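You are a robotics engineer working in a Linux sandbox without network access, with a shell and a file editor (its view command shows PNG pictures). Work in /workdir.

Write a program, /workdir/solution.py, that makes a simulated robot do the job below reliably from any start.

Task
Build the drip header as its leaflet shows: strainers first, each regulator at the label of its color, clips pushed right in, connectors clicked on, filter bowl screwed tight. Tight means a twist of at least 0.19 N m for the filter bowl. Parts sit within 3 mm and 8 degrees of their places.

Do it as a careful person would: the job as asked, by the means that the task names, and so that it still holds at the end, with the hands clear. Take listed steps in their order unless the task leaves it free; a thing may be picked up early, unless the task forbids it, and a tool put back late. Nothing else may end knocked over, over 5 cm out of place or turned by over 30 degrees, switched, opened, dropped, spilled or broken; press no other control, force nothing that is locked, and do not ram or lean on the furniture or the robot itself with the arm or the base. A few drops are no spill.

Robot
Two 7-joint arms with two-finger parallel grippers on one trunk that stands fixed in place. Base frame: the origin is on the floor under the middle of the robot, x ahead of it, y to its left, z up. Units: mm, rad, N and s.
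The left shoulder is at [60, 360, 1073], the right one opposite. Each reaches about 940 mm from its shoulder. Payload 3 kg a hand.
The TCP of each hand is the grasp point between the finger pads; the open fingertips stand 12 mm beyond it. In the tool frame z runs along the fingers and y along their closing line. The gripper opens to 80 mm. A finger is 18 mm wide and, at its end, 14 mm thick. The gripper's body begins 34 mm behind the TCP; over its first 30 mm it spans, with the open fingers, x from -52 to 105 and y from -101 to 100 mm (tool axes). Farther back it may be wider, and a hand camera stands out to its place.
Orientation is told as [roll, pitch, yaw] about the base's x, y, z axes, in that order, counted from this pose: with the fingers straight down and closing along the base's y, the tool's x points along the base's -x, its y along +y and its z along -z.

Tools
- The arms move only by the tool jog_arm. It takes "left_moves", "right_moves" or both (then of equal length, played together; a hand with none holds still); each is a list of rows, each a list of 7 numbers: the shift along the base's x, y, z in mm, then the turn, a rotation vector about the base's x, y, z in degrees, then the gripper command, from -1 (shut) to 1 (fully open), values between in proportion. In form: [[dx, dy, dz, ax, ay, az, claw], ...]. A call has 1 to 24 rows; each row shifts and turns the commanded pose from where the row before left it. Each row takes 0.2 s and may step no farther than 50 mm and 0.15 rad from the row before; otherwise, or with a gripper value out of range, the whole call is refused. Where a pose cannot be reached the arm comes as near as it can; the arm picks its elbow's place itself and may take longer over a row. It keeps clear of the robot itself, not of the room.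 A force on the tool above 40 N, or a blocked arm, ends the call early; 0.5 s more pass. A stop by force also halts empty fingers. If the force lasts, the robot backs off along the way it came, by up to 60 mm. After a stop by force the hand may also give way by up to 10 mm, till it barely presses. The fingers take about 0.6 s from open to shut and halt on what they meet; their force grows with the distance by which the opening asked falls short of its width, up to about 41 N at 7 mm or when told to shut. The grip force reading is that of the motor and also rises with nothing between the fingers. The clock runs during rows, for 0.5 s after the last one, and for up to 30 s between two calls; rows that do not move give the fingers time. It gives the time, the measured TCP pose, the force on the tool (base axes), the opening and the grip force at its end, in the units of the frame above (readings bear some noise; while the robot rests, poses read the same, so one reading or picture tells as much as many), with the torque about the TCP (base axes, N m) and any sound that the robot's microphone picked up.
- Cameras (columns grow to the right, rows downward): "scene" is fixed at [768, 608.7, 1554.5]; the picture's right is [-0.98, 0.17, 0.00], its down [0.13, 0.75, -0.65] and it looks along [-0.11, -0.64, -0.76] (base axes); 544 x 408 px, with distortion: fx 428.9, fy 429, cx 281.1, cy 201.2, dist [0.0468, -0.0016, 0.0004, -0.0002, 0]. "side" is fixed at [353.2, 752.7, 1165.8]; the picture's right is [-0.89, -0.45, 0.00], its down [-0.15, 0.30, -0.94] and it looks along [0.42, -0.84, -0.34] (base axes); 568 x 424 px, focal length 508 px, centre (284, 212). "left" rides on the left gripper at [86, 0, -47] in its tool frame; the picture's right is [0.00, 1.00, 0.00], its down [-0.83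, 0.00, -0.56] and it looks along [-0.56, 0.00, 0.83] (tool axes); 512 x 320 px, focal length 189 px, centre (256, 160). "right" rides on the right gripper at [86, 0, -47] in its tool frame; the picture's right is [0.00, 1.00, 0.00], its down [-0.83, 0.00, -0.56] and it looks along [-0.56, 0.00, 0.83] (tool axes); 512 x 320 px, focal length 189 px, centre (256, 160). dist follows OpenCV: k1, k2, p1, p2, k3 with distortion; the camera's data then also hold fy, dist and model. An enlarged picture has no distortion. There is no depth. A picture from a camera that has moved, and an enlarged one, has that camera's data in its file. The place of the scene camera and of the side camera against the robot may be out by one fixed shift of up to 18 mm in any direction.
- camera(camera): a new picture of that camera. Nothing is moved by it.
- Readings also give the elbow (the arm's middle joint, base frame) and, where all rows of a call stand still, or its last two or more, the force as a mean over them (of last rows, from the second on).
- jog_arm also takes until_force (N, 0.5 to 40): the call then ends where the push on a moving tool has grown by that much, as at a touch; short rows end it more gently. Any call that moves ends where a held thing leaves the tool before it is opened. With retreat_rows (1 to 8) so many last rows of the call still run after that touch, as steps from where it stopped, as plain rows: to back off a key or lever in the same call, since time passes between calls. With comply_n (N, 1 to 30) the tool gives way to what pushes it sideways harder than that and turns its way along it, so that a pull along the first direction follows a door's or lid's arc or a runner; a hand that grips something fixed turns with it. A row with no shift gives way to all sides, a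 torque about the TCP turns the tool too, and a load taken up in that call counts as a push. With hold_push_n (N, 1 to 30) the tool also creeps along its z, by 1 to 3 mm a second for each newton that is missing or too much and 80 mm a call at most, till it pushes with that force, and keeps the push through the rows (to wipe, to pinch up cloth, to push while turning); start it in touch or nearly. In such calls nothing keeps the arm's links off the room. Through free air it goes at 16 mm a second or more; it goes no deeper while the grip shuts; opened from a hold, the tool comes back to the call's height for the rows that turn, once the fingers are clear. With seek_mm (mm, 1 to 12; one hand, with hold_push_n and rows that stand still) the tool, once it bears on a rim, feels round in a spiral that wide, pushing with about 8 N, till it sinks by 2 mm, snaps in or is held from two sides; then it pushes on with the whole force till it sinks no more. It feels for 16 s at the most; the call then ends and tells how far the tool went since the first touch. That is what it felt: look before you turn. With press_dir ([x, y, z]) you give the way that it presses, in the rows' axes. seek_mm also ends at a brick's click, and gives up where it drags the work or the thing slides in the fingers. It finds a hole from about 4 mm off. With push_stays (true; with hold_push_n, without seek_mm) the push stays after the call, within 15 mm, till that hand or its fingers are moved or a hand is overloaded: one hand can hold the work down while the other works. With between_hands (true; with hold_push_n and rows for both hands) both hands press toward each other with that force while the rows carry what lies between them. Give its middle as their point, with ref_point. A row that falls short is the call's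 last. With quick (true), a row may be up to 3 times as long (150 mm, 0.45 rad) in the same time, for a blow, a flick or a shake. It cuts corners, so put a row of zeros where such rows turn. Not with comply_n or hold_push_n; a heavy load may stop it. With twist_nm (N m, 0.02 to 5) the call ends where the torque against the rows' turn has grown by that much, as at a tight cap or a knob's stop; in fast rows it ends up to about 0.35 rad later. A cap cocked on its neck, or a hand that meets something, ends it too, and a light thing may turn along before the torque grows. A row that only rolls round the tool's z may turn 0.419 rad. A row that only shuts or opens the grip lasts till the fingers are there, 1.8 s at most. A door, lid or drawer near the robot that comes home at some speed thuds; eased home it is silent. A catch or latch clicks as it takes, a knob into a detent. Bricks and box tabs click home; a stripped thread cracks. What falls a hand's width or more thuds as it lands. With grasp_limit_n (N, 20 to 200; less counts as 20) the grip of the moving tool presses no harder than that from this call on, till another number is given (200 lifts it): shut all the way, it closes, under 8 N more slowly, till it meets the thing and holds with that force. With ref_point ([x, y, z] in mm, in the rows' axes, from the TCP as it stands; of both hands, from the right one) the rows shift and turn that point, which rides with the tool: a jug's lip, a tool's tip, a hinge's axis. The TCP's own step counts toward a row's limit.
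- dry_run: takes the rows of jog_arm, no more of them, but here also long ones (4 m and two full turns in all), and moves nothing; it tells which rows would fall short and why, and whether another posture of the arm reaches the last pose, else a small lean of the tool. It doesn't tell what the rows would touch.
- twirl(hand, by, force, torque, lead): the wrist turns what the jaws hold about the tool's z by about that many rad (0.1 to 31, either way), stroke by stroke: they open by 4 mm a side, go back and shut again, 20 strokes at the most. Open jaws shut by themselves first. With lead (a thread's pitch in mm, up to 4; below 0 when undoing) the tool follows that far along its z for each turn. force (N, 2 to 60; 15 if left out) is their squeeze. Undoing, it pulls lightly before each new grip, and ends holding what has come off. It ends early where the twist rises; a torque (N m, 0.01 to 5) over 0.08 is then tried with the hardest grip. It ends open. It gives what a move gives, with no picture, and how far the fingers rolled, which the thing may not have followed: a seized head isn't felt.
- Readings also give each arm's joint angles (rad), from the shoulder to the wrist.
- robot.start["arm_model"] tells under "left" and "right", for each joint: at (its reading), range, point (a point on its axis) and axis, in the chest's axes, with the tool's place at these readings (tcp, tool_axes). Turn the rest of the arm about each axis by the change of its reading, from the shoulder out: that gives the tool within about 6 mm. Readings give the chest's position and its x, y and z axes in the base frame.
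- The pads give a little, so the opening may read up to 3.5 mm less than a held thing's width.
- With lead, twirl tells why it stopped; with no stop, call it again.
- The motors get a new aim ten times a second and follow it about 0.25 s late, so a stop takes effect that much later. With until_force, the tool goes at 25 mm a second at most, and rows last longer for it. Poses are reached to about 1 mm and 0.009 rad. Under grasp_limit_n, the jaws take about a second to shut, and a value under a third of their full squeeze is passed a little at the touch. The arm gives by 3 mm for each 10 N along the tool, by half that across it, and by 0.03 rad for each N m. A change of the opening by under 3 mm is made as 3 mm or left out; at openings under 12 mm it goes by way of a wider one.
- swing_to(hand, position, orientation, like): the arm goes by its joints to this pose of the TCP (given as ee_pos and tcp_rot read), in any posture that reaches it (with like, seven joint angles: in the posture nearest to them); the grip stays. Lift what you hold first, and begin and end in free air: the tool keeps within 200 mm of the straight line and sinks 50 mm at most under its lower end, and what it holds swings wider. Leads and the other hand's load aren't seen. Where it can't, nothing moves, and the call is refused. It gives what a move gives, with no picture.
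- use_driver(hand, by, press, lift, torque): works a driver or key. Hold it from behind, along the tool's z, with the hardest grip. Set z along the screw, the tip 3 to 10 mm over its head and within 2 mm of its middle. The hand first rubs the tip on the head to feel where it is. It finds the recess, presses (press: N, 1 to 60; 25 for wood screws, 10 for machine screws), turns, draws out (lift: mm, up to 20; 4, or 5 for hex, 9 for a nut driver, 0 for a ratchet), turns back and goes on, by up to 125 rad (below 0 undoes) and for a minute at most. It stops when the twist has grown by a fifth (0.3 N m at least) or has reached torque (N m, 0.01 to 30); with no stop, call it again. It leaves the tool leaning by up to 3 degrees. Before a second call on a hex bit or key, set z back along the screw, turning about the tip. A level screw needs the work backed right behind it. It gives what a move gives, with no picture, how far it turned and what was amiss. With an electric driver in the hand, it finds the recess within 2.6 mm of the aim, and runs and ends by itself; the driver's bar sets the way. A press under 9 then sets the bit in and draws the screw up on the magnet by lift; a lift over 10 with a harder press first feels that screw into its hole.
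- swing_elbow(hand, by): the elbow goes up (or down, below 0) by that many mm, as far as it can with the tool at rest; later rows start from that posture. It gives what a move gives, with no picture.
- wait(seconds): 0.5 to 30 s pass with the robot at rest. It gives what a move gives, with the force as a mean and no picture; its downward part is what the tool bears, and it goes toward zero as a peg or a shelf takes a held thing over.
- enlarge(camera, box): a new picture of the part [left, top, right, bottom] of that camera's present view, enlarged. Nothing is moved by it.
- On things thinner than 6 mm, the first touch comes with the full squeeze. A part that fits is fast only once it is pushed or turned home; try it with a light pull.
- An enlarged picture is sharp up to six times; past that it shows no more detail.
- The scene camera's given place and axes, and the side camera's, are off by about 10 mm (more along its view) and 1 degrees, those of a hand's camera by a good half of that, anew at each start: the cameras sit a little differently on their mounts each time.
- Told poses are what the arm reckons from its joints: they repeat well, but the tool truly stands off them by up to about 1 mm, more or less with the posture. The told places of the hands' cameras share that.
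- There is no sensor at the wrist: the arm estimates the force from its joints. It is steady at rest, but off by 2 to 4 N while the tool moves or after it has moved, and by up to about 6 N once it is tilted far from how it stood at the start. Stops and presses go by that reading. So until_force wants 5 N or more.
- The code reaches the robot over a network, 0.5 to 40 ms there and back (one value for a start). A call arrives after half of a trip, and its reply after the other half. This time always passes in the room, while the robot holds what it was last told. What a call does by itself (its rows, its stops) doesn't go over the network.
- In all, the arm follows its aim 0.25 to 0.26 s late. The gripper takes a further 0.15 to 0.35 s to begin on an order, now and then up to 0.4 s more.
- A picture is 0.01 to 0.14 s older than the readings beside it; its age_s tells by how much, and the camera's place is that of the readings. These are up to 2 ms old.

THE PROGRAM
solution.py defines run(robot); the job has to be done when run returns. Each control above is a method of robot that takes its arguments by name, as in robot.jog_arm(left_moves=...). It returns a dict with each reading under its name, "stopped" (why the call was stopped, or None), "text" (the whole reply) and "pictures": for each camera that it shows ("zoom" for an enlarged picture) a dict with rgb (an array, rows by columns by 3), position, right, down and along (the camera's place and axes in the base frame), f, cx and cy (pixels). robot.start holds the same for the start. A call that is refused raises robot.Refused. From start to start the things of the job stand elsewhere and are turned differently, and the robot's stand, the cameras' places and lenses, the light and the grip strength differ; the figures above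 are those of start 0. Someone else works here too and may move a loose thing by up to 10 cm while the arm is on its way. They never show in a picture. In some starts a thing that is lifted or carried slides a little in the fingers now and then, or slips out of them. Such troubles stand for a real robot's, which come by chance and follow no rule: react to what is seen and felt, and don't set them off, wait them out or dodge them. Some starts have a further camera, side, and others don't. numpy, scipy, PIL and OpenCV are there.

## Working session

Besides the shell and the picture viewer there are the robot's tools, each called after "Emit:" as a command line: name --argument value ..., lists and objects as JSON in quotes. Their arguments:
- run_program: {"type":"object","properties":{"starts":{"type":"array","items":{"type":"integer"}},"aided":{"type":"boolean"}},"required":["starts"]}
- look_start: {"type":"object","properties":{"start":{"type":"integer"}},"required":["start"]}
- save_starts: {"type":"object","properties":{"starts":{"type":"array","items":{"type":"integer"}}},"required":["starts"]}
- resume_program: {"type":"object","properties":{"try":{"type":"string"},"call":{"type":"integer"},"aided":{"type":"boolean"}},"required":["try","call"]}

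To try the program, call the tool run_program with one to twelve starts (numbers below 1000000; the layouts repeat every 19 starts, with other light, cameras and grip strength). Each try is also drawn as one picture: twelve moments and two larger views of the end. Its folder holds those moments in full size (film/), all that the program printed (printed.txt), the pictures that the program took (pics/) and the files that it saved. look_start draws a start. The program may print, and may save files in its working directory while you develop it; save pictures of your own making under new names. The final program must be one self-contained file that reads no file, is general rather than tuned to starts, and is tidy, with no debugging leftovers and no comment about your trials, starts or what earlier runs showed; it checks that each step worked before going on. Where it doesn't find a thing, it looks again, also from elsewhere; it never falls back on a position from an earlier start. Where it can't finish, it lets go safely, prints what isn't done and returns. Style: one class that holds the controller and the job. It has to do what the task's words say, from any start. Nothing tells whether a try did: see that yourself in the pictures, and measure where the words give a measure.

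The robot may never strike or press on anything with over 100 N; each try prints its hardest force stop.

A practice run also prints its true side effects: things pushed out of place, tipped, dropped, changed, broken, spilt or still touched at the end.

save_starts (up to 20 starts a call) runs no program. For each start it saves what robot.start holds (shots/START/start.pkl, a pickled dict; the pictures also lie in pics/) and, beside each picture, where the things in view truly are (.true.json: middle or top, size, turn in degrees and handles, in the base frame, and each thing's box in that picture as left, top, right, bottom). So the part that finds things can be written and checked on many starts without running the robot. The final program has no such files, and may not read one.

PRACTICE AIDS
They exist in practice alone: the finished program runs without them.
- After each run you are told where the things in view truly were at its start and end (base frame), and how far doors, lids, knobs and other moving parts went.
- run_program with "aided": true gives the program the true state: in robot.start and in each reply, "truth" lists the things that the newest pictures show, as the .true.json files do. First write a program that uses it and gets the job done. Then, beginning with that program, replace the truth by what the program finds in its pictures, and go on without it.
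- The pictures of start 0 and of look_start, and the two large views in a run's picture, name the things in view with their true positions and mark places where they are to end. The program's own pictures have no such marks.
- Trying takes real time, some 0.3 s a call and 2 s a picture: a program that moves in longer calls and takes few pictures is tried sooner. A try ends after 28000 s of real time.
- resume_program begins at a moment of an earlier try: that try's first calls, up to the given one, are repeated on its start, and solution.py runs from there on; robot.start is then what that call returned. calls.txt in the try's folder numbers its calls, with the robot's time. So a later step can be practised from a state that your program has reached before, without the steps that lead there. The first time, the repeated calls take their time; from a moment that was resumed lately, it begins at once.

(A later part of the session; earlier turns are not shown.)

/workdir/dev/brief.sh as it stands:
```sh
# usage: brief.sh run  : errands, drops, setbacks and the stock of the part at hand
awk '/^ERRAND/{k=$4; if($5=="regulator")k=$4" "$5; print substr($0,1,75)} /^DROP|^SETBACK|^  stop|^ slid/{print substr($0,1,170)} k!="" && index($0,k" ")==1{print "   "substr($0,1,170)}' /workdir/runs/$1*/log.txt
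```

```bash
cd /workdir && sh dev/brief.sh 038_start47 | tail -50; echo; sh dev/brief.sh 038_start58 | tail -40; ls runs/038_start58 runs/038_start47 | head -80
```

```text
ERRAND 118.2 insert strainer left 0.02 -65.0 6.8 [605.96 238.34 795.13] [-0
ERRAND 194.2 insert strainer left 0.02 0.0 6.8 [602.1  182.33 795.13] [-0.5
ERRAND 237.8 insert strainer left 0.02 -130.0 6.8 [684.24 288.15 795.13] [-
ERRAND 285.4 insert strainer left 0.02 -195.0 6.8 [581.1  361.95 795.13] [-
ERRAND 333.0 insert red regulator right 0.25 -65.0 26 [ 718.99 -268.37  790
ERRAND 383.8 insert green regulator right 0.1 0.0 26 [ 833.98 -360.56  786.
ERRAND 430.2 insert yellow regulator right 0.09 -130.0 26 [ 758.   -227.2  
ERRAND 481.3 insert blue regulator right 0.05 -195.0 26 [ 725.31 -329.77  7
ERRAND 525.1 insert clip right 0.58 -65.0 11.6 [557.06  44.98 756.93] [ 0.5
ERRAND 566.7 insert clip left 0.93 0.0 11.6 [574.29 -44.76 756.93] [ 0.67  
ERRAND 611.1 insert clip right 1.31 -130.0 11.6 [ 594.02 -190.02  756.93] [
ERRAND 659.2 set_down clip right 8.07 [609.92 -70.13 740.13] 11.6 [679.19  
ERRAND 690.5 insert clip left 0.39 -195.0 11.6 [599.02 -89.01 756.35] [ 0.3
ERRAND 738.1 insert connector right 0.57 -65.0 26.9 [ 644.33 -434.67  757.0
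ERRAND 790.0 insert connector right 1.12 0.0 26.9 [ 651.04 -351.93  757.08]
ERRAND 833.8 insert connector right 1.83 -130.0 26.9 [ 630.92 -249.13  757.
ERRAND 875.8 set_down connector left 16.48 [610.95 119.   753.58] 44 [678.1
  stop 908.0 stopped in row 21 (left hand): the held thing left the tool; the commanded pose is now the measured one
SETBACK 908.0 the left arm was stopped: stopped in row 21 (left hand): the held thing left the tool; the commanded pose is now the measured one
   connector 1
SETBACK 968.0 no connector was found that can be taken to its place
   connector 1
SETBACK 1033.1 no connector was found that can be taken to its place
   connector 1
SETBACK 1096.8 no connector was found that can be taken to its place
   connector 1
SETBACK 1160.4 no connector was found that can be taken to its place
   connector 1
SETBACK 1221.3 no connector was found that can be taken to its place
   connector 1
SETBACK 1283.9 no connector was found that can be taken to its place
   connector 1
SETBACK 1348.6 no connector was found that can be taken to its place
   connector 1
SETBACK 1414.2 no connector was found that can be taken to its place
   connector 1
SETBACK 1481.1 no connector was found that can be taken to its place
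   connector 1
SETBACK 1545.2 no connector was found that can be taken to its place
   connector 1
SETBACK 1610.3 no connector was found that can be taken to its place
   connector 1
SETBACK 1677.0 no connector was found that can be taken to its place
   connector 1
SETBACK 1744.3 no connector was found that can be taken to its place
   connector 1
SETBACK 1809.7 no connector was found that can be taken to its place

ERRAND 607.8 set_down clip left 7.43 [670.13 350.07 739.89] 23 [700.18 139.
ERRAND 644.0 insert clip left 0.14 0.0 11.6 [689.16 360.76 756.6 ] [-0.5  -
ERRAND 686.9 drag clip right -1.02 [685.47 -56.78 739.89] 0 [ 754.57 -137.4
   clip 1 [685. -56. 749.] 1.00 0.86/0.87
ERRAND 777.0 insert clip right 1.32 -130.0 11.6 [689.07 -77.96 756.69] [-0.
ERRAND 834.3 insert connector right 0.25 -65.0 26.9 [ 706.66 -217.55  756.8
ERRAND 879.4 insert connector right 1.04 0.0 26.9 [ 702.62 -304.29  756.84]
ERRAND 923.2 insert connector right 1.81 -130.0 26.9 [ 649.33 -166.78  756.
ERRAND 966.5 insert connector right 0.64 -195.0 26.9 [ 646.75 -244.09  756.
ERRAND 1006.8 insert screen left 0.02 90.0 29.5 [652.23 230.69 784.89] [-0.
ERRAND 1047.0 insert bowl left 1.64 90.0 48 [882.53 281.69 765.69] [ 0.41 -
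SETBACK 1051.9 the bowl is not where it was
   bowl 1 [1005.  250.  766.] 0.00 0.55/0.73
SETBACK 1113.2 no bowl was found that can be taken to its place
   bowl 1 [1008.  241.  765.] 0.00 0.46/0.45
SETBACK 1172.1 no bowl was found that can be taken to its place
   bowl 1 [1011.  243.  759.] 0.10 0.48/0.47
SETBACK 1231.2 no bowl was found that can be taken to its place
   bowl 1 [1005.  250.  765.] 0.00 0.51/0.71
SETBACK 1293.6 no bowl was found that can be taken to its place
   bowl 1 [1007.  240.  765.] 0.00 0.47/0.42
SETBACK 1355.7 no bowl was found that can be taken to its place
   bowl 1 [1006.  241.  767.] 0.00 0.41/0.44
SETBACK 1417.5 no bowl was found that can be taken to its place
   bowl 1 [1006.  250.  765.] 0.00 0.54/0.73
SETBACK 1479.5 no bowl was found that can be taken to its place
   bowl 1 [1006.  239.  766.] 0.00 0.44/0.48
SETBACK 1540.9 no bowl was found that can be taken to its place
   bowl 1 [1010.  243.  765.] 0.00 0.44/0.48
SETBACK 1602.7 no bowl was found that can be taken to its place
   bowl 1 [1006.  250.  765.] 0.00 0.54/0.68
SETBACK 1666.7 no bowl was found that can be taken to its place
   bowl 1 [1007.  240.  766.] 0.00 0.48/0.39
SETBACK 1728.8 no bowl was found that can be taken to its place
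   bowl 1 [1008.  243.  766.] 0.00 0.44/0.55
SETBACK 1791.0 no bowl was found that can be taken to its place
   bowl 1 [1006.  250.  766.] 0.00 0.53/0.69
SETBACK 1854.4 no bowl was found that can be taken to its place
   bowl 1 [1006.  239.  767.] 0.00 0.48/0.46
SETBACK 1917.5 no bowl was found that can be taken to its place
runs/038_start47:
calls.txt
dump001.pkl
dump002.pkl
dump003.pkl
dump004.pkl
dump005.pkl
dump006.pkl
dump007.pkl
dump008.pkl
dump009.pkl
dump010.pkl
dump011.pkl
dump012.pkl
dump013.pkl
dump014.pkl
dump015.pkl
dump016.pkl
dump017.pkl
dump018.pkl
dump019.pkl
dump020.pkl
dump021.pkl
dump022.pkl
dump023.pkl
dump024.pkl
dump025.pkl
dump026.pkl
dump027.pkl
dump028.pkl
dump029.pkl
dump030.pkl
dump031.pkl
dump032.pkl
dump033.pkl
dump034.pkl
dump035.pkl
dump036.pkl
dump037.pkl
dump038.pkl
dump039.pkl
dump040.pkl
dump041.pkl
dump042.pkl
dump043.pkl
dump044.pkl
dump045.pkl
dump046.pkl
dump047.pkl
dump048.pkl
film
film.png
log.txt
pics
printed.txt
solution.py
state0118.pkl
state0194.pkl
state0237.pkl
state0285.pkl
state0333.pkl
state0383.pkl
state0430.pkl
state0481.pkl
state0525.pkl
state0566.pkl
state0611.pkl
state0659.pkl
state0690.pkl
state0738.pkl
state0790.pkl
state0833.pkl
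state0875.pkl
state0968.pkl
state1033.pkl
state1096.pkl
state1160.pkl
state1221.pkl
state1283.pkl
state1348.pkl
```

```bash
cd /workdir && sed -n 260,397p src/p9_job.py
```

```text
    def errand(self, deed, part, grips, picks, drops, targets, onward=0):
        """The cheapest way to take a part to one of the targets, given the holds at both ends."""
        costs = picks[0] + drops[0] + onward
        target, arm, grip = np.unravel_index(costs.argmin(), costs.shape)
        return Record(deed=deed, cost=costs.min(), part=part, hand=list(SIDES)[arm], grip=grips[grip], place=None,
                      pick=picks[1][0, arm, grip], drop=drops[1][target, arm, grip], target=targets[target])

    def picks(self, part):
        return self.holds(part.kind, part.pose[None], self.reliefs(part))

    def plan(self, places):
        """The next errand: a part straight to the most awkward of the places, else to where it can be taken anew."""
        reliefs, wishes = self.reliefs(), []
        for place in places:
            kind = KINDS[place.name]
            target = self.header.pose @ place.seat @ shifted(*-kind.short * kind.way)
            before = np.linspace(0, kind.clear, 1 if kind.body.round else 5)
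            costs, tools = self.holds(kind, target @ shifted(*np.outer(-kind.way, before)), reliefs)
            wishes.append((place, target[None], (costs.max(0, keepdims=True), tools[:1])))
        wishes.sort(key=lambda wish: -np.sort(wish[2][0].min(1).ravel())[:8].clip(max=20).sum())
        for place, target, drops in wishes:
            parts = [(part, self.picks(part)) for part in self.loose if part.name == place.name]
            errands = [self.errand(self.insert, part, part.kind.grips, picks, drops, target) for part, picks in parts]
            for errand in errands:
                errand.place = place
            for part, picks in sorted(parts, key=lambda pair: pair[1][0].min()):
                if min(errand.cost for errand in errands) > 9 and np.isfinite(picks[0].min() + drops[0].min()):
                    errands.append(self.detour(part, picks, drops, target[0]))
            if errands and np.isfinite(min(errand.cost for errand in errands)):
                return min(errands, key=lambda errand: errand.cost)
        names = sorted({place.name for place in places})
        for errand in (errand for part in self.loose if part.name in names for errand in self.remedies(part)):
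            if np.isfinite(errand.cost):
                return errand
        raise RuntimeError(f"no {' or '.join(names)} was found that can be taken to its place")

    def detour(self, part, picks, drops, target):
        """The errand that lays a part out so that it can then be taken to its target."""
        spare, reliefs = self.spare_poses(part.kind, (part.pose + target)[:3, 3] / 2, part), self.reliefs(part)
        stays = self.holds(part.kind, spare, reliefs, cheapest(picks, 12))
        fit = np.isfinite(picks[0] + stays[0]).any((1, 2))
        onward = np.full((len(spare), 1, 1), np.inf)
        onward[fit] = (self.holds(part.kind, spare[fit], reliefs, cheapest(drops, 30))[0] + drops[0]).min(
            (1, 2), keepdims=True)
        return self.errand(self.set_down, part, part.kind.grips, picks, stays, spare, onward + 2)

    def remedies(self, part):
        """Errands that may help with a part for which there is no way to its place."""
        yield self.turning_over(part)
        costs, tools = self.holds(part.kind, part.pose[None], [widened(relief(self.terrain, self.fixed), 2)] * 3)
        best = np.unravel_index(costs.argmin(), costs.shape)
        bulk = hand_points(part.kind.grips[best[2]].opening)
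        for other in self.loose if np.isfinite(costs[best]) else []:
            alone = widened(relief(np.zeros_like(self.terrain), [other]), 3)
            if other is not part and overlap(alone, tools[best][None], bulk) > -1:
                yield self.clearing(other, 3 * other.pose[:3, 3] - 2 * part.pose[:3, 3])
        yield self.dragging(part)

    def clearing(self, part, toward):
        """The errand that puts a part down elsewhere."""
        picks, spare = self.picks(part), self.spare_poses(part.kind, toward, None)
        stays = self.holds(part.kind, spare, self.reliefs(), cheapest(picks, 12))
        return self.errand(self.set_down, part, part.kind.grips, picks, stays, spare)

    def turning_over(self, part):
        """The errand that lets a part go on the bare bench, turned as nearly upright as a hand can hold it."""
        picks, heights = self.picks(part), self.reliefs(part)[-1]
        ways = np.array([leaning(azimuth, tilt) @ turned("z", spin) for azimuth, tilt, spin
                         in product((-110, -90, -70, 70, 90, 110), (15, 35, 50), range(0, 360, 90))])
        ways = shifted(*self.spare_poses(part.kind, np.r_[620, part.pose[1, 3]], None)[0, :3, 3]) @ ways
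        drops = np.full_like(picks[0], np.inf), picks[1].copy()
        for arm, index in np.argwhere(np.isfinite(picks[0][0]) & cheapest(picks, 20)):
            grip = part.kind.grips[index]
            corners = placed(inverted(grip.pose), part.body.corners)
            tools = shifted(z=overlap(heights, ways, np.r_[hand_points(grip.opening), corners]) + 1) @ ways
            falls, ups = placed(tools, corners)[..., 2].min(1) - self.bench, (tools @ inverted(grip.pose))[:, 2]
            costs = strains(list(self.arms.values())[arm], tools) + falls / 3 + 30 * (np.abs(ups[:, 0]) - ups[:, 2])
            drops[0][0, arm, index], drops[1][0, arm, index] = costs.min(), tools[costs.argmin()]
        errand = self.errand(self.set_down, part, part.kind.grips, picks, drops, [None])
        errand.target = errand.drop @ inverted(errand.grip.pose)
        return errand

    def dragging(self, part):
        """The errand that draws a part along the bench under the fingertips, best to where it can be gripped."""
        reliefs, skin = self.reliefs(part), placed(part.pose, part.body.points)
        top = np.r_[skin[skin[:, 2] > skin[:, 2].max() - 3, :2].mean(0), skin[:, 2].max()]
        lying = part.body.round and abs(part.pose[2, 2]) < 0.7
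        ways = unit(np.outer([1, -1], part.pose[:3, 2] * (1, 1, 0))) if lying else ring(1, 0, 8)
        shifts = shifted(*(np.arange(5, 95, 5)[:, None, None] * ways).reshape(-1, 3).T)
        shrunk = cv2.erode(reliefs[0], np.ones((7, 7)))
        blocked = overlap(shrunk, shifts @ part.pose, part.body.points).reshape(-1, len(ways)) > 4
        picks = self.holds(FINGERTIPS, shifted(*top)[None], reliefs)
        ends = shifts[:, None, None] @ picks[1]
        costs = np.stack([strains(arm, tools) + crowding(reliefs, tools, FINGERTIPS.grips[0]) for arm, tools
                          in zip(self.arms.values(), ends.swapaxes(0, 1).reshape(len(SIDES), -1, 4, 4))])
        costs = np.maximum.accumulate(costs.reshape(len(SIDES), *blocked.shape, -1), 1)
        costs[:, np.logical_or.accumulate(blocked)] = costs[:, :4] = np.inf
        costs = costs.reshape(len(SIDES), len(shifts), -1).swapaxes(0, 1)
        onward, fit = np.zeros((len(shifts), 1, 1)), np.isfinite(costs + picks[0]).any((1, 2))
        onward[fit] = self.holds(part.kind, shifts[fit] @ part.pose, reliefs)[0].min((1, 2), keepdims=True)
        onward = 3 * onward.clip(max=20) + shifts[:, :1, 3:] / 30
        return self.errand(self.drag, part, FINGERTIPS.grips, picks, (costs, ends), shifts @ part.pose, onward)

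    # ------------------------------------------------------------ handling

    def approach(self, errand):
        """Looks at a part anew while the hand comes down over it; returns the pose in which to take it."""
        hand, part = errand.hand, errand.part
        hold, views, fit = inverted(part.pose) @ errand.pick, [], part
        self.travel(hand, errand.pick, 110 * UP, errand.grip.opening)
        for height in (45, 30):
            views.append(self.look(hand, middle(part.body, fit.pose), 2.5))
            starts = [fit.pose, climb(part.body, fit.pose[None], views, freedom(3, 0), 5)]
            fit = max([appraised(part.body, start, views, freedom(2, 3, 1, 2), (3, 2, 1.5, 1, 1), self.others(part))
                       for start in starts], key=lambda fit: fit.edges)
            log(" hover", *difference(part.pose, fit.pose), fit.colours, fit.edges)
            dump("hover", part.name, fit.pose, views, self.others(part)) if height == 30 or not (fit.edges > 0.6 and fit.colours > 0.1) else 0
            require(fit.edges > 0.6 and fit.colours > 0.1, f"the {part.name} is not where it was")
            pick = levelled(part, self.grounded(fit) @ hold)
            self.move(hand, shifted(z=height) @ pick, within=height / 50)
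        part.pose = self.grounded(fit)
        return pick

    def grasp(self, errand, pose):
        hand, part = errand.hand, errand.part
        self.press(hand, pose, 8)
        require(apart(self.tool(hand), pose)[0] < 3, f"something is in the way of the {part.name}")
        self.held = Record(hand=hand, part=part, body=part.body, grip=errand.grip,
                           pose=inverted(self.tool(hand)) @ part.pose)
        self.set_opening(hand, 0)
        self.check_grip()

    def fetch(self, errand):
        self.grasp(errand, self.approach(errand))
        self.loose = [other for other in self.loose if other is not errand.part]
        self.move(errand.hand, shifted(z=25) @ self.tool(errand.hand), step=8)
```

```bash
cd /workdir && cat src/p4_vision.py
```

```text
# ---------------------------------------------------------------- pictures

FILM = np.array([512, 320])

# Brightness, red over green and green over blue (logarithms, against the bench top): means, spreads.
COLOURS = {
    "bench": (-0.10, 0.00, 0.00, 0.17, 0.016, 0.016),
    "glass": (-0.12, 0.04, 0.06, 0.17, 0.03, 0.02),
    "white": (0.20, 0.13, 0.10, 0.20, 0.03, 0.025),
    "dark": (-1.00, 0.13, 0.07, 0.38, 0.045, 0.035),
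    "mesh": (-0.62, 0.04, 0.01, 0.15, 0.028, 0.02),
    "board": (-0.45, 0.44, 0.35, 0.28, 0.06, 0.09),
    "wood": (-0.20, 0.34, 0.37, 0.30, 0.04, 0.06),
    "yellow": (-0.52, 0.33, 0.95, 0.38, 0.06, 0.26),
    "red": (-0.65, 1.00, 0.13, 0.30, 0.20, 0.06),
    "green": (-0.70, -0.38, 0.50, 0.35, 0.22, 0.13),
    "blue": (-0.50, -0.15, -0.36, 0.28, 0.14, 0.11),
}
BLENDS = {**{colour: [colour] for colour in COLOURS}, "label": LABEL_COLOURS,
          "mesh": ["mesh", "dark"], "pane": ["glass", "mesh", "dark"], "steel": ["white", "glass", "mesh", "dark"]}
CHANNELS = list(BLENDS)


def colour_features(rgb):
    logs = np.log(cv2.GaussianBlur(rgb.astype(np.float32), (0, 0), 0.8) + 12)
    return logs @ np.float32([[1 / 3, 1, 0], [1 / 3, -1, 1], [1 / 3, 0, -1]])


def bench_tint(views):
    """The commonest bluish colour of a camera's pictures of the bench."""
    tints = np.vstack([colour_features(view.rgb)[::4, ::4, 1:].reshape(-1, 2) for view in views])
    counts, *bins = np.histogram2d(*tints.T, bins=40, range=[(-0.4, 0.0), (-0.35, 0.05)])
    peak = np.unravel_index(cv2.GaussianBlur(counts, (0, 0), 1).argmax(), counts.shape)
    rough = np.array([edges[index] for edges, index in zip(bins, peak)])
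    return np.median(tints[np.abs(tints - rough).max(1) < 0.04], axis=0)


def colour_evidence(view):
    """For each pixel and channel, from -1 (another colour) to 1 (that colour)."""
    features = colour_features(view.rgb)
    features[..., 1:] -= view.camera.tint
    bench = np.abs(features[..., 1:]).max(2) < 0.03
    features[..., 0] -= np.percentile(features[bench, 0], 60) if bench.mean() > 0.03 else np.log(160)
    fits = {colour: -4 * np.log1p((((features - np.float32(model[:3])) / np.float32(model[3:])) ** 2).sum(2) / 5)
            - np.float32(np.log(model[3:]).sum()) for colour, model in COLOURS.items()}
    evidence = []
    for blend in BLENDS.values():
        rival = np.max([fit - 2 * (colour != "bench") for colour, fit in fits.items() if colour not in blend], 0)
        evidence.append(np.tanh((np.max([fits[colour] for colour in blend], 0) - np.maximum(rival, -1)) / 2))
    return np.dstack(evidence) * view.open[..., None]


def eye(view):
    return view.tool @ view.camera.mount


def project(view, points):
    """Pixel places of points, their depths, and which of them lie in the picture."""
    return on_film(view, placed(inverted(eye(view)), points))


def on_film(view, points):
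    depths = np.maximum(points[..., 2], 1)
    pixels = points[..., :2] * (view.f / depths)[..., None] + np.float32(view.centre)
    columns, rows = pixels[..., 0], pixels[..., 1]
    return pixels, depths, (depths > 20) & (columns > 1) & (rows > 1) & (columns < FILM[0] - 1) & (rows < FILM[1] - 1)


def sampled(image, pixels, inside, *channel):
    """The image's values at pixel places; 0 outside."""
    pixels = (pixels * inside[..., None]).astype(int)
    return image[(pixels[..., 1], pixels[..., 0], *channel)] * inside


def silhouette(view, pieces, pose, margin):
    """The pixels that the pieces cover, widened by a margin in mm."""
    mask = np.zeros(view.rgb.shape[:2], np.uint8)
    for piece in pieces:
        pixels, depths, _ = project(view, placed(pose, piece.corners))
        if depths.min() > 5:
            fill(mask, pixels, margin * view.f / depths.mean(), 1)
    return mask > 0


def fill(image, corners, margin, value):
    """Paints the hull of the corners, widened by a margin."""
    hull = cv2.convexHull(np.round((corners - 0.5) * 16).astype(np.int32))
    cv2.fillConvexPoly(image, hull, value, shift=4)
    if margin >= 0.75:
        cv2.polylines(image, [hull], True, value, round(2 * margin), shift=4)


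def explain(view, known):
    """Takes a known thing's pixels out of the evidence for others."""
    for colour in sorted({piece.colour for piece in known.body.pieces}):
        mask = silhouette(view, [piece for piece in known.body.pieces if piece.colour == colour], known.pose, 2)
        view.evidence[mask & (view.evidence[..., CHANNELS.index(colour)] > -0.6), 1:] = -0.25


def support(body, poses, views, others=None):
    """For each pose: the seen area of a thing, and that area counted by how its colours match.

    Given the other things, there is only one pose, and what they hide of it is left out.
    """
    channels = np.array([CHANNELS.index(colour) for colour in body.colours])
    skin, normals = np.float32(body.points), np.float32(body.normals)
    seen, matched = np.zeros(len(poses)), np.zeros(len(poses))
    for view in views:
        local = np.float32(inverted(eye(view)) @ poses)
        near = np.flatnonzero(on_film(view, placed(local, skin[::len(skin) // 8]))[2].any(1))
        for some in np.array_split(near, len(near) // 500 + 1):
            pixels, _, inside = on_film(view, placed(local[some], skin))
            if others is not None:
                inside &= shown(body.points, body, poses[0], view, others)
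            sights = unit(np.einsum("nij,ni->nj", local[some, :3, :3], -local[some, :3, 3]) - skin.mean(0))
            facing = np.maximum(sights @ normals.T, 0) * inside * body.spacing ** 2
            seen[some] += facing.sum(1)
            matched[some] += (facing * sampled(view.evidence, pixels, inside, channels)).sum(1)
    return seen, matched


def middle(body, pose):
    return placed(pose, (body.corners.min(0) + body.corners.max(0))[None] / 2)[..., 0, :]


def climb(body, poses, views, spread, rounds):
    """Random search from the poses for the best colour match; spread's rows are the free twists."""
    rng = np.random.default_rng(0)
    for step in range(rounds + 1):
        best = poses[np.argsort(-support(body, poses, views)[1])[:5]]
        twists = rng.normal(size=(70, len(spread))) @ spread * 0.7 ** step
        poses = np.r_[best, nudged(np.resize(best, (70, 4, 4)), twists, middle(body, best[0]))]
    return best[0]


def hidden(points, viewpoint, body, pose):
    """Which of the points a body hides from a viewpoint."""
    local = placed(inverted(pose), np.r_[points, [viewpoint]])
    heights = body.planes[..., :3] @ local.T + body.planes[..., 3:] + 0.3
    starts, rises = heights[..., :-1], heights[..., -1:] - heights[..., :-1]
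    crossing = -starts / np.where(np.abs(rises) < 1e-9, 1e-9, rises)
    enter = np.where(rises <= -1e-9, crossing, 0).max(1, initial=0)
    leave = np.where(rises > -1e-9, crossing, 1).min(1, initial=1)
    return (enter < leave).any(0)


def shown(points, body, pose, view, others):
    """Which of a thing's own points a view shows."""
    points = placed(pose, points)
    visible = project(view, points)[2]
    for other in [Record(body=body, pose=pose), *view.own_hand, *others]:
        visible[visible] = ~hidden(points[visible], eye(view)[:3, 3], other.body, other.pose)
    return visible


def outline(body, pose, view, others):
    """The points of a thing's edges that a view shows, and their directions, in its own frame."""
    viewpoint, edges = eye(view)[:3, 3], [body.edges]
    for frame, z0, z1, r0, r1 in (piece.barrel for piece in body.pieces if piece.barrel):
        x, y, _ = placed(inverted(pose @ frame), viewpoint[None])[0]
        if z1 - z0 > 3 and np.hypot(x, y) > 1.5 * r0:
            for angle in np.arctan2(y, x) + np.array([-1, 1]) * np.arccos(r0 / np.hypot(x, y)):
                ends = np.c_[np.outer([r0, r1], [np.cos(angle), np.sin(angle)]), [z0, z1]]
                edges.append(stroke(*placed(frame, ends), 0.4 * body.spacing))
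    edges = np.vstack(edges)
    edges = edges[shown(edges[:, :3], body, pose, view, others)]
    spots = (project(view, placed(pose, edges[:, :3]))[0] - project(view, pose[None, :3, 3])[0]) / view.f
    spots *= np.linalg.norm(viewpoint - pose[:3, 3]) / (0.4 * body.spacing)
    edges = edges[np.unique(spots.round() @ (1, 1000), return_index=True)[1]]
    return edges[:, :3], edges[:, 3:]


def edge_planes(view, points, directions, reach):
    """Seeks an edge within reach of each point: the planes through the camera and it, and its contrast."""
    pixels, depths, _ = project(view, points)
    along = unit(project(view, points + 0.1 * directions)[0] - pixels)
    across = along[:, ::-1] * (-1, 1)
    span = max(2.5, reach * view.f / np.median(depths))
    offsets = np.arange(-round(2 * span) - 2, round(2 * span) + 3) / 2
    profile = 0
    for slide in (-1.5, 0, 1.5):
        probes = (pixels + slide * along)[:, None] + offsets[:, None] * across[:, None] - 0.5
        profile += cv2.remap(view.smooth, probes.astype(np.float32), None, cv2.INTER_LINEAR,
                             borderMode=cv2.BORDER_REPLICATE)
    slopes, offsets = np.linalg.norm(profile[:, 4:] - profile[:, :-4], axis=2) / 6, offsets[2:-2]
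    peaks = (slopes[:, 1:-1] >= slopes[:, :-2]) & (slopes[:, 1:-1] > slopes[:, 2:])
    strengths = peaks * np.sqrt(slopes[:, 1:-1]) * np.exp(-(offsets[1:-1] / span) ** 2)
    best, each = strengths.argmax(1) + 1, np.arange(len(points))
    before, at, after = (slopes[each, best + step] for step in (-1, 0, 1))
    found = offsets[best] + np.clip((before - after) / (before - 2 * at + after - 1e-6), -1, 1) / 4
    rays = np.c_[(pixels + found[:, None] * across - view.centre) / view.f, np.ones(len(points))]
    return unit(np.cross(rays, np.c_[along, np.zeros(len(points))])), at * peaks.any(1)


def sight(body, pose, view, others, reach):
    """Points of a thing's edges, each with the plane (camera axes) and the weight of the edge seen near it."""
    points, directions = outline(body, pose, view, others)
    if len(points) == 0:
        return view, points, points, np.zeros(0)
    normals, contrast = edge_planes(view, placed(pose, points), directions @ pose[:3, :3].T, reach)
    return view, points, normals, np.minimum(contrast / 12, 1) * (contrast > 2.5)


def fit_edges(body, pose, views, spread, reaches, others=(), camera=None, guesses=None):
    """Moves a pose, within the twists of spread, till the thing's edges lie on those in the views.

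    Given a camera, its mount is fitted too; guesses are first poses, one for each view.
    Returns the pose and the share of its edges that were found.
    """
    amounts = np.zeros(len(spread) + 6)
    mount_spread = np.diag([8, 8, 8, 0.02, 0.02, 0.02]) * (camera is not None)
    for reach in reaches:
        sightings = [sight(body, guess, view, others, reach)
                     for view, guess in zip(views, guesses or [pose] * len(views))]
        trust = np.hstack([sighting[3] for sighting in sightings])
        for scale in reach * np.array([8, 4, 2, 1, 0.5, 0.5] if guesses else [0.6, 0.33, 0.33]):
            pivot, slopes, misses = middle(body, pose), [], []
            for view, points, normals, _ in sightings:
                world, outward = placed(pose, points), normals @ eye(view)[:3, :3].T
                local = placed(inverted(eye(view)), world)
                slopes.append(np.c_[np.c_[outward, np.cross(world - pivot, outward)] @ spread.T,
                                    -np.c_[normals, np.cross(local, normals)] @ mount_spread])
                misses.append((normals * local).sum(1))
            slopes, misses = np.vstack(slopes), np.hstack(misses)
            weights = trust / (1 + (misses / scale) ** 2) / (0.5 * reach) ** 2
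            change = -np.linalg.solve(slopes.T @ (weights[:, None] * slopes) + np.eye(len(amounts)),
                                      slopes.T @ (weights * misses) + amounts)
            amounts += change
            pose = nudged(pose, change[:-6] @ spread, pivot)
            if camera:
                camera.mount = camera.mount @ nudged(np.eye(4), change[-6:] @ mount_spread, np.zeros(3))
        guesses = None
    met = (np.abs(misses) < reaches[-1] * (0.4 + 0.08 * body.spacing)) & (trust > 0)
    return pose, met.sum() / max(len(met), 20)


def fit_held(body, pose, view, others):
    """The pose of a part between the fingers, where it may have slid, and the share of its edges that were found."""
    axes = view.tool[:3, :3].T
    play = np.block([[np.diag([2, 0.5, 2]) @ axes, np.zeros((3, 3))],
                     [np.zeros((3, 3)), np.diag(np.radians([0.5, 4, 0.5])) @ axes]])
    slides = np.r_[np.zeros((1, 6)), np.random.default_rng(0).normal(size=(40, 6)) * (1, 0, 1, 0, 1, 0)] @ play
    fits = [fit_edges(body, pose, [view], play, (2.5, 1.5, 1, 0.7, 0.7, 0.4), others)]
    for scale in (1, 2.5):
        fits += [fit_edges(body, start, [view], play, (1.6 * scale, 1.5, 1, 0.7, 0.4), others)
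                 for start in nudged(pose, scale * slides, view.tool[:3, 3])]
        best = max(fits, key=lambda fit: fit[1] - sum(apart(pose, fit[0])) / 80 + 0.06 * (fit is fits[0]))
        if best[1] > 0.62:
            break
    return best


def freedom(slide, spin, rise=0.0, tip=0.0):
    """Twists of a thing on the bench: mm along it, degrees about the vertical, mm up, degrees over."""
    return np.diag([slide, slide, rise, *np.radians([tip, tip, spin])])


def set_aside(view, fixtures, bench):
    """Clears the evidence of fixed things and of wide areas that are not the bench top; marks the rest as bare."""
    foreign = view.evidence[..., 0] <= 0
    for fixture in fixtures:
        explain(view, fixture)
        foreign &= ~silhouette(view, fixture.body.pieces, fixture.pose, 3)
    radius = round(36 * view.f / (eye(view)[2, 3] - bench))
    disc = cv2.getStructuringElement(cv2.MORPH_ELLIPSE, (2 * radius + 1,) * 2)
    padded = np.pad(np.uint8(foreign), 2 * radius, constant_values=1)
    wide = cv2.dilate(cv2.morphologyEx(padded, cv2.MORPH_OPEN, disc), np.ones((5, 5)))
    wide = wide[2 * radius:-2 * radius, 2 * radius:-2 * radius] > 0
    view.evidence[wide & view.open, 1:] = -0.25
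    view.bare = ~wide & view.open


def yawed(body, rest, step):
    """The poses of a thing that rests in one way on z = 0, with its middle over the origin."""
    pose = shifted(*-middle(body, rest)[:2], -placed(rest, body.corners)[:, 2].min()) @ rest
    return turned("z", np.arange(0, 360, 360 if body.round and abs(rest[2, 2]) > 0.99 else step)) @ pose


def proposals(body, rests, views, floor):
    """Poses of a thing, in each way it can rest on a floor's relief, wherever the views show one of its colours."""
    step, poses = 1.6 * body.spacing, []
    channels = [CHANNELS.index(colour) for colour in set(body.colours)]
    tinted = [view.evidence[..., channels].max(2) for view in views]
    x, y = (axis.ravel() for axis in np.meshgrid(np.arange(470, 1050, step), np.arange(-680, 680, step)))
    z = floor[tuple(np.int32(np.c_[x, y] - MAP_ORIGIN).T)]
    spots = np.unique(np.r_[np.c_[x, y, z], np.c_[x, y, np.full(len(x), floor.min())]], axis=0)
    for rest in rests:
        ways = yawed(body, rest, 20)
        points = spots + middle(body, ways[0])
        votes = sum(sampled(image, *project(view, points)[::2]) for view, image in zip(views, tinted))
        poses += [shifted(*spots[votes > 0.5].T) @ way for way in ways]
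    return np.concatenate(poses)


def appraised(body, pose, views, spread, reaches, others):
    """A thing fitted near a pose, with the shares of its colours and edges that the views bear out."""
    pose, edges = fit_edges(body, pose, views, spread, reaches, others)
    seen, matched = np.ravel(support(body, pose[None], views, others))
    colours = matched / (seen + 0.05 * len(body.points) * body.spacing ** 2)
    return Record(body=body, pose=pose, weight=matched * edges, colours=colours, edges=edges,
                  merit=edges + colours / 2)


def settle(body, poses, views, others, loose):
    """The best fit of a thing near the given poses: flat on the bench or, if it is loose, propped up."""
    starts = np.array([climb(body, pose[None], views, freedom(body.spacing, 10), 6) for pose in poses])
    fits = [appraised(body, pose, views, freedom(3, 4, 2 * loose), (3, 2, 1.5, 1), others) for pose in starts]
    best = max(fits, key=lambda fit: fit.weight)
    if not loose:
        return best
    if body.round and abs(best.pose[2, 2]) < 0.5:
        fits += [appraised(body, best.pose @ shifted(z=slide), views, freedom(3, 4, 2), (3, 2, 1.5, 1), others)
                 for slide in (-14, -7, 7, 14)]
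        best = max(fits, key=lambda fit: fit.weight)
    propped = climb(body, starts, views, freedom(5, 8, 7, 14), 9)
    propped = appraised(body, propped, views, freedom(2, 4, 2, 4), (3, 2, 1.5, 1), others)
    return propped if propped.weight > 1.2 * best.weight else best


def find(body, rests, count, views, floor, others, loose=True):
    """Up to count things of one shape, best first; the search goes on while any of them is doubtful."""
    views = [Record(**{**vars(view), "evidence": view.evidence.copy()}) for view in views]
    poses, found = proposals(body, rests, views, floor), []
    places, ways = middle(body, poses), np.c_[poses[:, 2], poses[:, 0, :3] > 0.01].round(2)
    seen, matched = support(body, poses, views)
    ranks = matched / (seen + 0.2 * len(body.points) * body.spacing ** 2)
    reach = 0.25 * np.ptp(body.corners, axis=0).max()
    for _ in range(count + 6):
        if sum(fit.merit > 0.88 for fit in found) == count or len(poses) == 0 or ranks.max() < -0.1:
            break
        distances = np.linalg.norm(places - places[ranks.argmax()], axis=1)
        near = np.flatnonzero((distances < 2 * reach) & (ranks > -1))
        near = near[np.argsort(-matched[near])]
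        firsts = near[np.sort(np.unique(ways[near], axis=0, return_index=True)[1])[:3]]
        fit = settle(body, poses[firsts], views, others, loose)
        ranks[(distances < reach) | (np.linalg.norm(places - middle(body, fit.pose), axis=1) < reach)] = -1
        if fit.merit > 0.55 and fit.colours > 0.15:
            found.append(fit)
            for view in views:
                explain(view, fit)
            near = np.flatnonzero((np.linalg.norm(places - middle(body, fit.pose), axis=1) < 5 * reach) & (ranks > -1))
            matched[near] = support(body, poses[near], views)[1]
            ranks[near] = matched[near] / (seen[near] + 0.2 * len(body.points) * body.spacing ** 2)
    return sorted(found, key=lambda fit: -fit.merit)[:count]
```

```bash
cd /workdir && cat src/p1_geometry.py src/p2_shapes.py src/p3_things.py
```

```text
"""Builds the drip header: strainers, regulators, clips, connectors, filter screen, bowl.

Lengths are in mm. A pose is a 4 x 4 matrix in the base frame. The z axis of a round part
runs from its foot to its top; the x axis of a clip runs from its handle to its tips.
"""
from itertools import combinations, permutations, product
from types import SimpleNamespace as Record

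import cv2
import numpy as np
from scipy.spatial import ConvexHull
from scipy.spatial.transform import Rotation


def require(condition, trouble):
    if not condition:
        raise RuntimeError(trouble)


# ---------------------------------------------------------------- poses

def rotated(vector):
    """The pose, or poses, of a turn about the origin by a rotation vector."""
    vector = np.array(vector, float)
    pose = np.zeros(vector.shape[:-1] + (4, 4))
    pose[..., :3, :3] = Rotation.from_rotvec(vector).as_matrix()
    pose[..., 3, 3] = 1
    return pose


def turned(axis, degrees):
    return rotated(np.multiply.outer(np.radians(degrees), np.eye(3)["xyz".index(axis)]))


def shifted(x=0.0, y=0.0, z=0.0):
    shift = np.stack(np.broadcast_arrays(x, y, z), -1)
    pose = np.tile(np.eye(4), shift.shape[:-1] + (1, 1))
    pose[..., :3, 3] = shift
    return pose


def inverted(pose):
    return np.linalg.inv(pose)


def placed(pose, points):
    """Points of a thing's own frame in the frame that its pose, or poses, are told in."""
    return points @ np.swapaxes(pose[..., :3, :3], -1, -2) + pose[..., None, :3, 3]


def difference(start, end):
    """The shift and the rotation vector that lead from one pose to another."""
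    turn = end[..., :3, :3] @ np.swapaxes(start[..., :3, :3], -1, -2)
    return end[..., :3, 3] - start[..., :3, 3], Rotation.from_matrix(turn).as_rotvec()


def nudged(pose, twist, pivot):
    """The pose after a shift (twist[:3]) and a turn (twist[3:]) about a pivot."""
    motion = rotated(twist[..., 3:])
    motion[..., :3, 3] = twist[..., :3] + pivot - motion[..., :3, :3] @ pivot
    return motion @ pose


def apart(start, end):
    """The distance in mm and the angle in degrees between two poses."""
    shift, turn = difference(start, end)
    return np.linalg.norm(shift), np.degrees(np.linalg.norm(turn))


def leaning(azimuth, tilt, side=1):
    """Fingers that lean from straight down toward an azimuth; side 1 has the camera ahead."""
    return turned("z", azimuth) @ turned("y", -tilt) @ np.diag([side, -side, -1.0, 1.0])


def unit(vectors):
    return vectors / (np.linalg.norm(vectors, axis=-1, keepdims=True) + 1e-9)


# ---------------------------------------------------------------- arms

EASY_POSTURE = np.array([0, 0.4, 0, 1.6, 0, 1.3, -0.8])
POSTURE_SPREAD = np.array([1.2, 0.7, 0.3, 0.8, 1.2, 1.2, 2.8])
POSTURE_WEIGHT = np.array([0, 0, 0.6, 0, 0.3, 0, 0])


def arm_model(start, hand):
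    """An arm's joint axes, with a table of postures from which to solve for a pose."""
    told, chest = start["arm_model"][hand], np.eye(4)
    chest[:3, :3], chest[:3, 3] = np.transpose(start["chest axes"]), start["chest position"]
    tool = shifted(*told["tcp"])
    tool[:3, :3] = Rotation.from_matrix(np.transpose(told["tool_axes"])).as_matrix()
    arm = Record(zero=np.array(told["at"]), limits=np.transpose(told["range"]), tool=chest @ tool,
                 points=placed(chest, np.array(told["point"])),
                 axes=unit(np.array(told["axis"])) @ chest[:3, :3].T)
    arm.postures = EASY_POSTURE + POSTURE_SPREAD * np.random.default_rng(0).uniform(-1, 1, (6000, 7))
    arm.keys = pose_keys(forward(arm, arm.postures)[0])
    arm.handicaps = np.float32(0.5 * (arm.keys ** 2).sum(1) + 0.06 * arm.postures[:, 4] ** 2)
    return arm


def pose_keys(poses):
    wrist = poses[:, :3, 3] - 200 * poses[:, :3, 2]
    return np.hstack([wrist / 400, poses[:, :3, 0], poses[:, :3, 2]]).astype(np.float32)


def forward(arm, postures):
    """For each posture: the tool's pose, a point on each joint's axis and that axis."""
    link, points, axes = np.tile(np.eye(4), (len(postures), 1, 1)), [], []
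    for point, axis, angle in zip(arm.points, arm.axes, (postures - arm.zero).T):
        points.append(link[:, :3, :3] @ point + link[:, :3, 3])
        axes.append(link[:, :3, :3] @ axis)
        joint = rotated(np.outer(angle, axis))
        joint[:, :3, 3] = point - joint[:, :3, :3] @ point
        link = link @ joint
    return link @ arm.tool, np.stack(points, 1), np.stack(axes, 1)


def inverse(arm, poses):
    """Postures for the tool's poses, and the strain of each: infinite where out of reach."""
    nearness = pose_keys(poses) @ arm.keys.T - arm.handicaps
    postures = arm.postures[nearness.argmax(1)]
    low, high = arm.limits[0] + 0.1, arm.limits[1] - 0.1
    low[3] = 0.62
    for step in range(40):
        tool, points, axes = forward(arm, postures)
        shift, turn = difference(tool, poses)
        error = np.hstack([shift / 300, turn])
        size = np.linalg.norm(error, axis=1, keepdims=True)
        slopes = np.concatenate([np.cross(axes, tool[:, None, :3, 3] - points) / 300, axes], 2)
        crowding = np.maximum(low + 0.35 - postures, 0) - np.maximum(postures - high + 0.35, 0)
        pull = (POSTURE_WEIGHT * (EASY_POSTURE - postures) + crowding) * (0.5 if step < 28 else 0)
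        wanted = error / np.maximum(1, size / 0.4) - (pull[:, None] @ slopes)[:, 0]
        normal = np.swapaxes(slopes, 1, 2) @ slopes + 1e-3 * np.eye(6)
        change = pull + (slopes @ np.linalg.solve(normal, wanted[..., None]))[..., 0]
        postures = np.clip(postures + np.clip(change, -0.4, 0.4), low, high)
    strain = (POSTURE_WEIGHT * (postures - EASY_POSTURE) ** 2 + 40 * crowding ** 2).sum(1)
    return postures, np.where(size[:, 0] < 2e-3, strain, np.inf)


def strains(arm, poses):
    """The strain of each pose, solved for only where the wrist is within reach."""
    result = np.full(len(poses), np.inf)
    near = np.linalg.norm(poses[:, :3, 3] - 200 * poses[:, :3, 2] - arm.points[1], axis=1) < 806
    if near.any():
        result[near] = inverse(arm, poses[near])[1]
    return result


# ---------------------------------------------------------------- shapes

FACETS = 16


def solid(corners, colour):
    """A convex piece: its corners, bounding planes, faces and sharp edges."""
    corners = np.array(corners, float)
    hull = ConvexHull(corners)
    planes = np.unique(hull.equations.round(4), axis=0)
    edges = [corners[np.delete(hull.simplices[face], corner)]
             for (face, corner), other in np.ndenumerate(hull.neighbors)
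             if face < other and hull.equations[face, :3] @ hull.equations[other, :3] < 0.85]
    return Record(corners=corners, planes=planes, colour=colour, edges=edges, barrel=None,
                  faces=corners[hull.simplices], normals=hull.equations[:, :3])


def block(xs, ys, zs, colour):
    return solid(list(product(xs, ys, zs)), colour)


def ring(radius, z, count):
    angles = np.arange(count) * 2 * np.pi / count
    return np.c_[radius * np.cos(angles), radius * np.sin(angles), np.full(count, z)]


def lathed(*sections, frame=np.eye(4)):
    """Round pieces about a frame's z axis, from rows of z0, z1, r0, r1 and colour."""
    pieces = []
    for z0, z1, r0, r1, colour in sections:
        piece = solid(placed(frame, np.r_[ring(r0, z0, FACETS), ring(r1, z1, FACETS)]), colour)
        piece.edges, piece.barrel = [], (frame, z0, z1, r0, r1)
        pieces.append(piece)
    return pieces


def stroke(start, end, spacing):
    """Points along a line, each followed by the line's direction."""
    count = max(1, round(np.linalg.norm(end - start) / spacing))
    points = start + np.outer((np.arange(count) + 0.5) / count, end - start)
    return np.c_[points, np.tile(unit(end - start), (count, 1))]


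def shape(pieces, spacing):
    """A union of pieces, with samples of its skin and of the edges that show from any side."""
    planes = np.tile([0, 0, 0, -1.0], (len(pieces), max(len(p.planes) for p in pieces), 1))
    skin, colours, edges = [], [], []
    for index, piece in enumerate(pieces):
        planes[index, :len(piece.planes)] = piece.planes
        sides = piece.faces[:, 1:] - piece.faces[:, :1]
        areas = np.cumsum(np.linalg.norm(np.cross(sides[:, 0], sides[:, 1]), axis=1) / 2)
        face = np.searchsorted(areas, np.arange(spacing ** 2 / 2, areas[-1], spacing ** 2))
        shares = np.outer(np.arange(1, len(face) + 1), [0.7549, 0.5698]) % 1
        shares = np.where(shares.sum(1, keepdims=True) > 1, 1 - shares, shares)
        points = piece.faces[face, 0] + np.einsum("ni,nij->nj", shares, sides[face])
        skin.append(np.c_[points, piece.normals[face]])
        colours += [piece.colour] * len(face)
        edges += [stroke(start, end, 0.7 * spacing) for start, end in piece.edges]
        if piece.barrel:
            frame, z0, z1, r0, r1 = piece.barrel
            for radius, z in ((r0, z0), (r1, z1)):
                rim = placed(frame, ring(radius, z, 24))
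                edges.append(np.c_[rim, unit(np.roll(rim, 1, 0) - np.roll(rim, -1, 0))])
    skin, edges = np.vstack(skin), np.vstack(edges)
    probes = skin[:, :3] + 0.05 * skin[:, 3:]
    bare = ((planes[..., :3] @ probes.T + planes[..., 3:]).max(1) > 0).all(0)
    edges = edges[np.unique(edges[:, :3].round(1), axis=0, return_index=True)[1]]
    return Record(pieces=pieces, planes=planes, spacing=spacing, edges=edges,
                  points=skin[bare, :3], normals=skin[bare, 3:], colours=np.array(colours)[bare],
                  corners=np.vstack([piece.corners for piece in pieces]),
                  round=all(piece.barrel for piece in pieces))


def hull_points(body):
    return np.r_[body.points, body.edges[:, :3], body.corners]


def slab(*levels):
    """A piece of the hand, from rows of z and the extents in x and y there."""
    return solid([(x, y, z) for z, xs, ys in levels for x in xs for y in ys], "white")


TOLD_MOUNT = shifted(86, 0, -47) @ turned("y", -34.14) @ turned("z", 90)
FINGER = shape([slab((12, (-9, 9), (0, 14)), (-10, (-9, 9), (0, 15))),
                slab((-10, (-9, 9), (0, 17)), (-22, (-11, 11), (0, 27)), (-36, (-11, 11), (0, 27)))], 3.5)
PALM = shape([slab((-34, (-20, 20), (-102, 102)), (-100, (-32, 32), (-102, 102)))], 8)
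WRIST = shape([slab((-45, (-53, -20), (-17, 17)), (-82, (-53, -20), (-17, 17))),
               slab((-42, (75, 110), (-15, 15)), (-76, (75, 110), (-15, 15))),
               slab((-58, (80, 100), (-8, 8)), (-125, (10, 40), (-8, 8))),
               *lathed((-300, -100, 66, 52, "white"))], 12)


def hand_points(opening, fingers_only=False):
    finger = hull_points(FINGER) + (0, opening / 2, 0)
    return np.vstack([finger, finger * (1, -1, 1), *map(hull_points, () if fingers_only else (PALM, WRIST))])


# ---------------------------------------------------------------- the things on the bench

SOCKETS = (0.0, -65.0, -130.0, -195.0)
FILTER = 90.0
LABEL_COLOURS = ("green", "red", "yellow", "blue")


def header_shape(labels):
    """The header, about the foot of the first socket's axis; the labels lie toward -x."""
    pieces = [block((-59.6, 50), (-243.5, 155), (0, 17.4), "board"),
              *lathed((-233, -219, 14.1, 14.1, "dark"), (-219, 133, 12.2, 12.2, "dark"),
                      (133, 155.2, 13.1, 13.1, "yellow"), frame=shifted(z=33) @ turned("x", -90)),
              *lathed((19, 52, 26.8, 26.8, "dark"), (52, 68.3, 20.5, 19.6, "dark"),
                      (68.3, 83.2, 9.3, 8, "dark"), frame=shifted(y=FILTER))]
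    for y, label in zip(SOCKETS, labels):
        pieces += [block((-58.5, -35), (y - 28, y + 28), (18.36, 18.4), label),
                   *lathed((30, 87.1, 16.9, 16.9, "dark"), (87.1, 87.14, 11.6, 11.6, "dark"), frame=shifted(y=y))]
    return shape(pieces, 8)


def label_points(y):
    return np.array(list(product(range(-55, -38, 4), y + np.arange(-24, 25, 4), [18.4])))


def rack_shape():
    holes = [lathed((16, 16.04, 10.8, 10.8, "wood"), frame=shifted(x, y))[0] for x in (-32, 32) for y in (-32, 32)]
    return shape([block((-50, 50), (-60, 60), (0, 4), "wood"), block((-51, 51), (-51, 51), (4, 16), "wood"),
                  *holes], 8)


def regulator_shape(colour):
    return shape(lathed((0, 10.6, 9.4, 10, colour), (10.6, 17.6, 7, 7, colour), (17.6, 23.8, 9.5, 9.5, colour),
                        (23.8, 27.5, 15, 15, colour), (27.5, 55.7, 13, 13, colour),
                        (55.7, 71, 7.3, 7.5, "dark"), (71, 74, 7.5, 6.2, "dark")), 4.5)


def clip_shape():
    fork = [solid([(x, side * y, z) for x, y in ((4.5, 7.4), (4.5, 12.4), (23.5, 7.4), (23.5, 12.4),
                                                 (28.5, 9), (28.5, 10.9)) for z in (0, 3.5)], "white")
            for side in (-1, 1)] + [block((-7.5, 4.5), (-12.4, 12.4), (0, 3.5), "white")]
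    for piece in fork:
        piece.edges = [edge for edge in piece.edges if edge[:, 2].min() > 0]
    return shape([block((-28.2, -5.2), (-5.8, 5.8), (0.8, 17.4), "white"), *fork], 3)


def across(z, width, cost, offset=0.0):
    """A spot where the fingers close across a round part, with the TCP offset toward the hand."""
    return shifted(-offset, 0, z), width, cost, GRIP_TILTS


def endwise(length):
    """The spots where the fingers close on the two ends of a round part."""
    return [(shifted(z=length / 2) @ turned("x", 90) @ shifted(x, 0, 4.5), length, 5 + abs(x) / 3, [0])
            for x in (0, -5, 5)]


def clip_spots():
    """The spots where the fingers close on a clip's handle and, if it has tumbled, on its whole length."""
    return [(shifted(-22, 0, 16.8), 11.6, 0, GRIP_TILTS), (shifted(-12, 0, 18.5), 11.6, 4, GRIP_TILTS),
            *[(shifted(-16.7, 0, 19) @ turned("z", yaw), 23, 5, GRIP_TILTS) for yaw in (-90, 90)],
            *[(shifted(0.2, 0, 7) @ inverted(rest) @ shifted(0, 4, 6.7) @ turned("z", 90), 56.7, 6, (-40, -20, 20, 40))
              for rest in TUMBLED]]


def grips_at(body, spots):
    """The grips in which only the pads touch a part; those cost more that have the camera see it end on."""
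    grips = []
    for frame, width, cost, tilts in spots:
        for tilt, side in product(tilts, (1, -1)):
            pose = frame @ leaning(0, tilt, side)
            x, y, z = placed(inverted(pose), hull_points(body)).T
            on_palm = (z < -31) & (np.abs(x) < 24)
            on_fingers = (np.abs(x) < 9.5) & (np.abs(z) < 12.5) & (np.abs(y) > width / 2 + 0.5)
            end_on = body.round * max(abs(unit((pose @ TOLD_MOUNT)[:3, 3] - frame[:3, 3])[2]) - 0.9, 0)
            awkward = 30 * end_on + 0.5 * (side < 0) + (min(tilt, 65) / 40 - 1) ** 2
            if not (on_palm | on_fingers).any():
                grips += [Record(pose=pose, width=width, opening=min(width + gap, 80), cost=cost + awkward + extra)
                          for gap, extra in ((14, 0), (7, 3))]
    return grips


def kind_of_part(body, rests, spots, seat, way, clear, entered, short=0, push=0):
    """What the job knows of a kind of part.

    rests: the ways in which it can lie on the bench.
    spots: where to hold it, as a frame for the TCP, the width there, a cost, and the hand's tilts.
    seat: its x and z against its socket or the filter; way: the direction in which it goes in.
    In mm before the seat it is still free (clear), past the rim (entered) and let go (short).
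    push: the force that drives it home.
    """
    return Record(body=body, rests=rests, grips=grips_at(body, spots), seat=seat, way=way, clear=clear,
                  entered=entered, short=short, push=push)


STANDING, LYING, UPENDED = np.eye(4), turned("y", 90), turned("x", 180)
TUMBLED = [turned("x", 115), turned("x", -115), UPENDED]
UP, DOWN, AHEAD = np.array([0, 0, 1.0]), np.array([0, 0, -1.0]), np.array([1.0, 0, 0])
GRIP_TILTS = (-40, -20, 0, 20, 35, 45, 55, 65, 90, 115, 135)
RACK = rack_shape()
KINDS = {
    **{colour + " regulator": kind_of_part(
        regulator_shape(colour), [STANDING, LYING],
        [across(46, 26, 0, 3.5), across(72, 15, 3), across(26, 30, 4, 3), *endwise(74)],
        seat=(0, 63), way=DOWN, clear=52, entered=19, push=16) for colour in LABEL_COLOURS},
    "connector": kind_of_part(
        shape(lathed((0, 20.1, 13.45, 13.45, "yellow"), (20.1, 24.7, 12.6, 12.6, "yellow"),
                     (24.7, 26.2, 12.6, 11.1, "yellow"), (26.2, 32, 5.3, 4.4, "yellow"),
                     (32, 38, 5.7, 4.4, "yellow"), (38, 44, 5.7, 4.3, "yellow")), 4), [STANDING, LYING],
        [across(17, 26.9, 0, 3.5), across(8, 26.9, 2, 3.5), *endwise(44)],
        seat=(0, 119), way=DOWN, clear=32, entered=16.5, push=26),
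    "bowl": kind_of_part(
        shape(lathed((0, 20, 25.7, 25.8, "mesh"), (20, 82.8, 24, 23.8, "pane"),
                     (82.8, 85.5, 23.8, 21.3, "glass")), 7), [STANDING, LYING, UPENDED],
        [across(68, 48, 0), across(40, 48, 2), across(15, 51.5, 4)],
        seat=(0, 63), way=DOWN, clear=78, entered=3.5),
    "screen": kind_of_part(
        shape(lathed((0, 8, 14.8, 14.8, "dark"), (8, 52.3, 14.35, 14.35, "steel"),
                     (52.3, 60, 14.9, 14.9, "dark"), (60, 60.04, 11, 11, "dark")), 4.5), [STANDING, LYING],
        [across(45, 29.5, 0, 2), across(25, 29.5, 3, 2), *endwise(60)],
        seat=(0, 68), way=DOWN, clear=28, entered=10, push=10),
    "clip": kind_of_part(
        clip_shape(), [STANDING, *TUMBLED, turned("y", -90)], clip_spots(),
        seat=(-12, 77.2), way=AHEAD, clear=42, entered=24, push=22),
    "strainer": kind_of_part(
        shape(lathed((0, 1.8, 9.85, 9.85, "mesh"), (1.8, 14.8, 9.33, 9.33, "steel"), (14.8, 16.6, 9.9, 9.9, "mesh"),
                     (17.56, 17.6, 7.9, 7.9, "white"), (17.6, 54.5, 3.33, 3.33, "white"),
                     (54.5, 58.1, 3.33, 1.55, "white")), 3), [STANDING, LYING],
        [across(55, 6.8, 0), across(55, 6.8, 2, 7), across(36, 6.8, 3, 9), across(9, 19.7, 4, 7)],
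        seat=(0, 44), way=DOWN, clear=55, entered=10, short=6),
}
FINGERTIPS = Record(body=Record(round=True), grips=[
    Record(pose=leaning(0, tilt, side) @ shifted(9 * side, y, -13), width=gap, opening=gap, cost=(tilt + gap) / 30)
    for tilt in (10, 25, 35, 45, 55) for side in (1, -1) for gap, y in ((0, 0), (80, -47), (80, 47))])


def thing(name, pose):
    return Record(name=name, kind=KINDS[name], body=KINDS[name].body, pose=pose)


def shortfall(kind, pose, seat):
    """How far a part still has to go along its way to a seat."""
    return (seat - pose)[:3, 3] @ seat[:3, :3] @ kind.way
```

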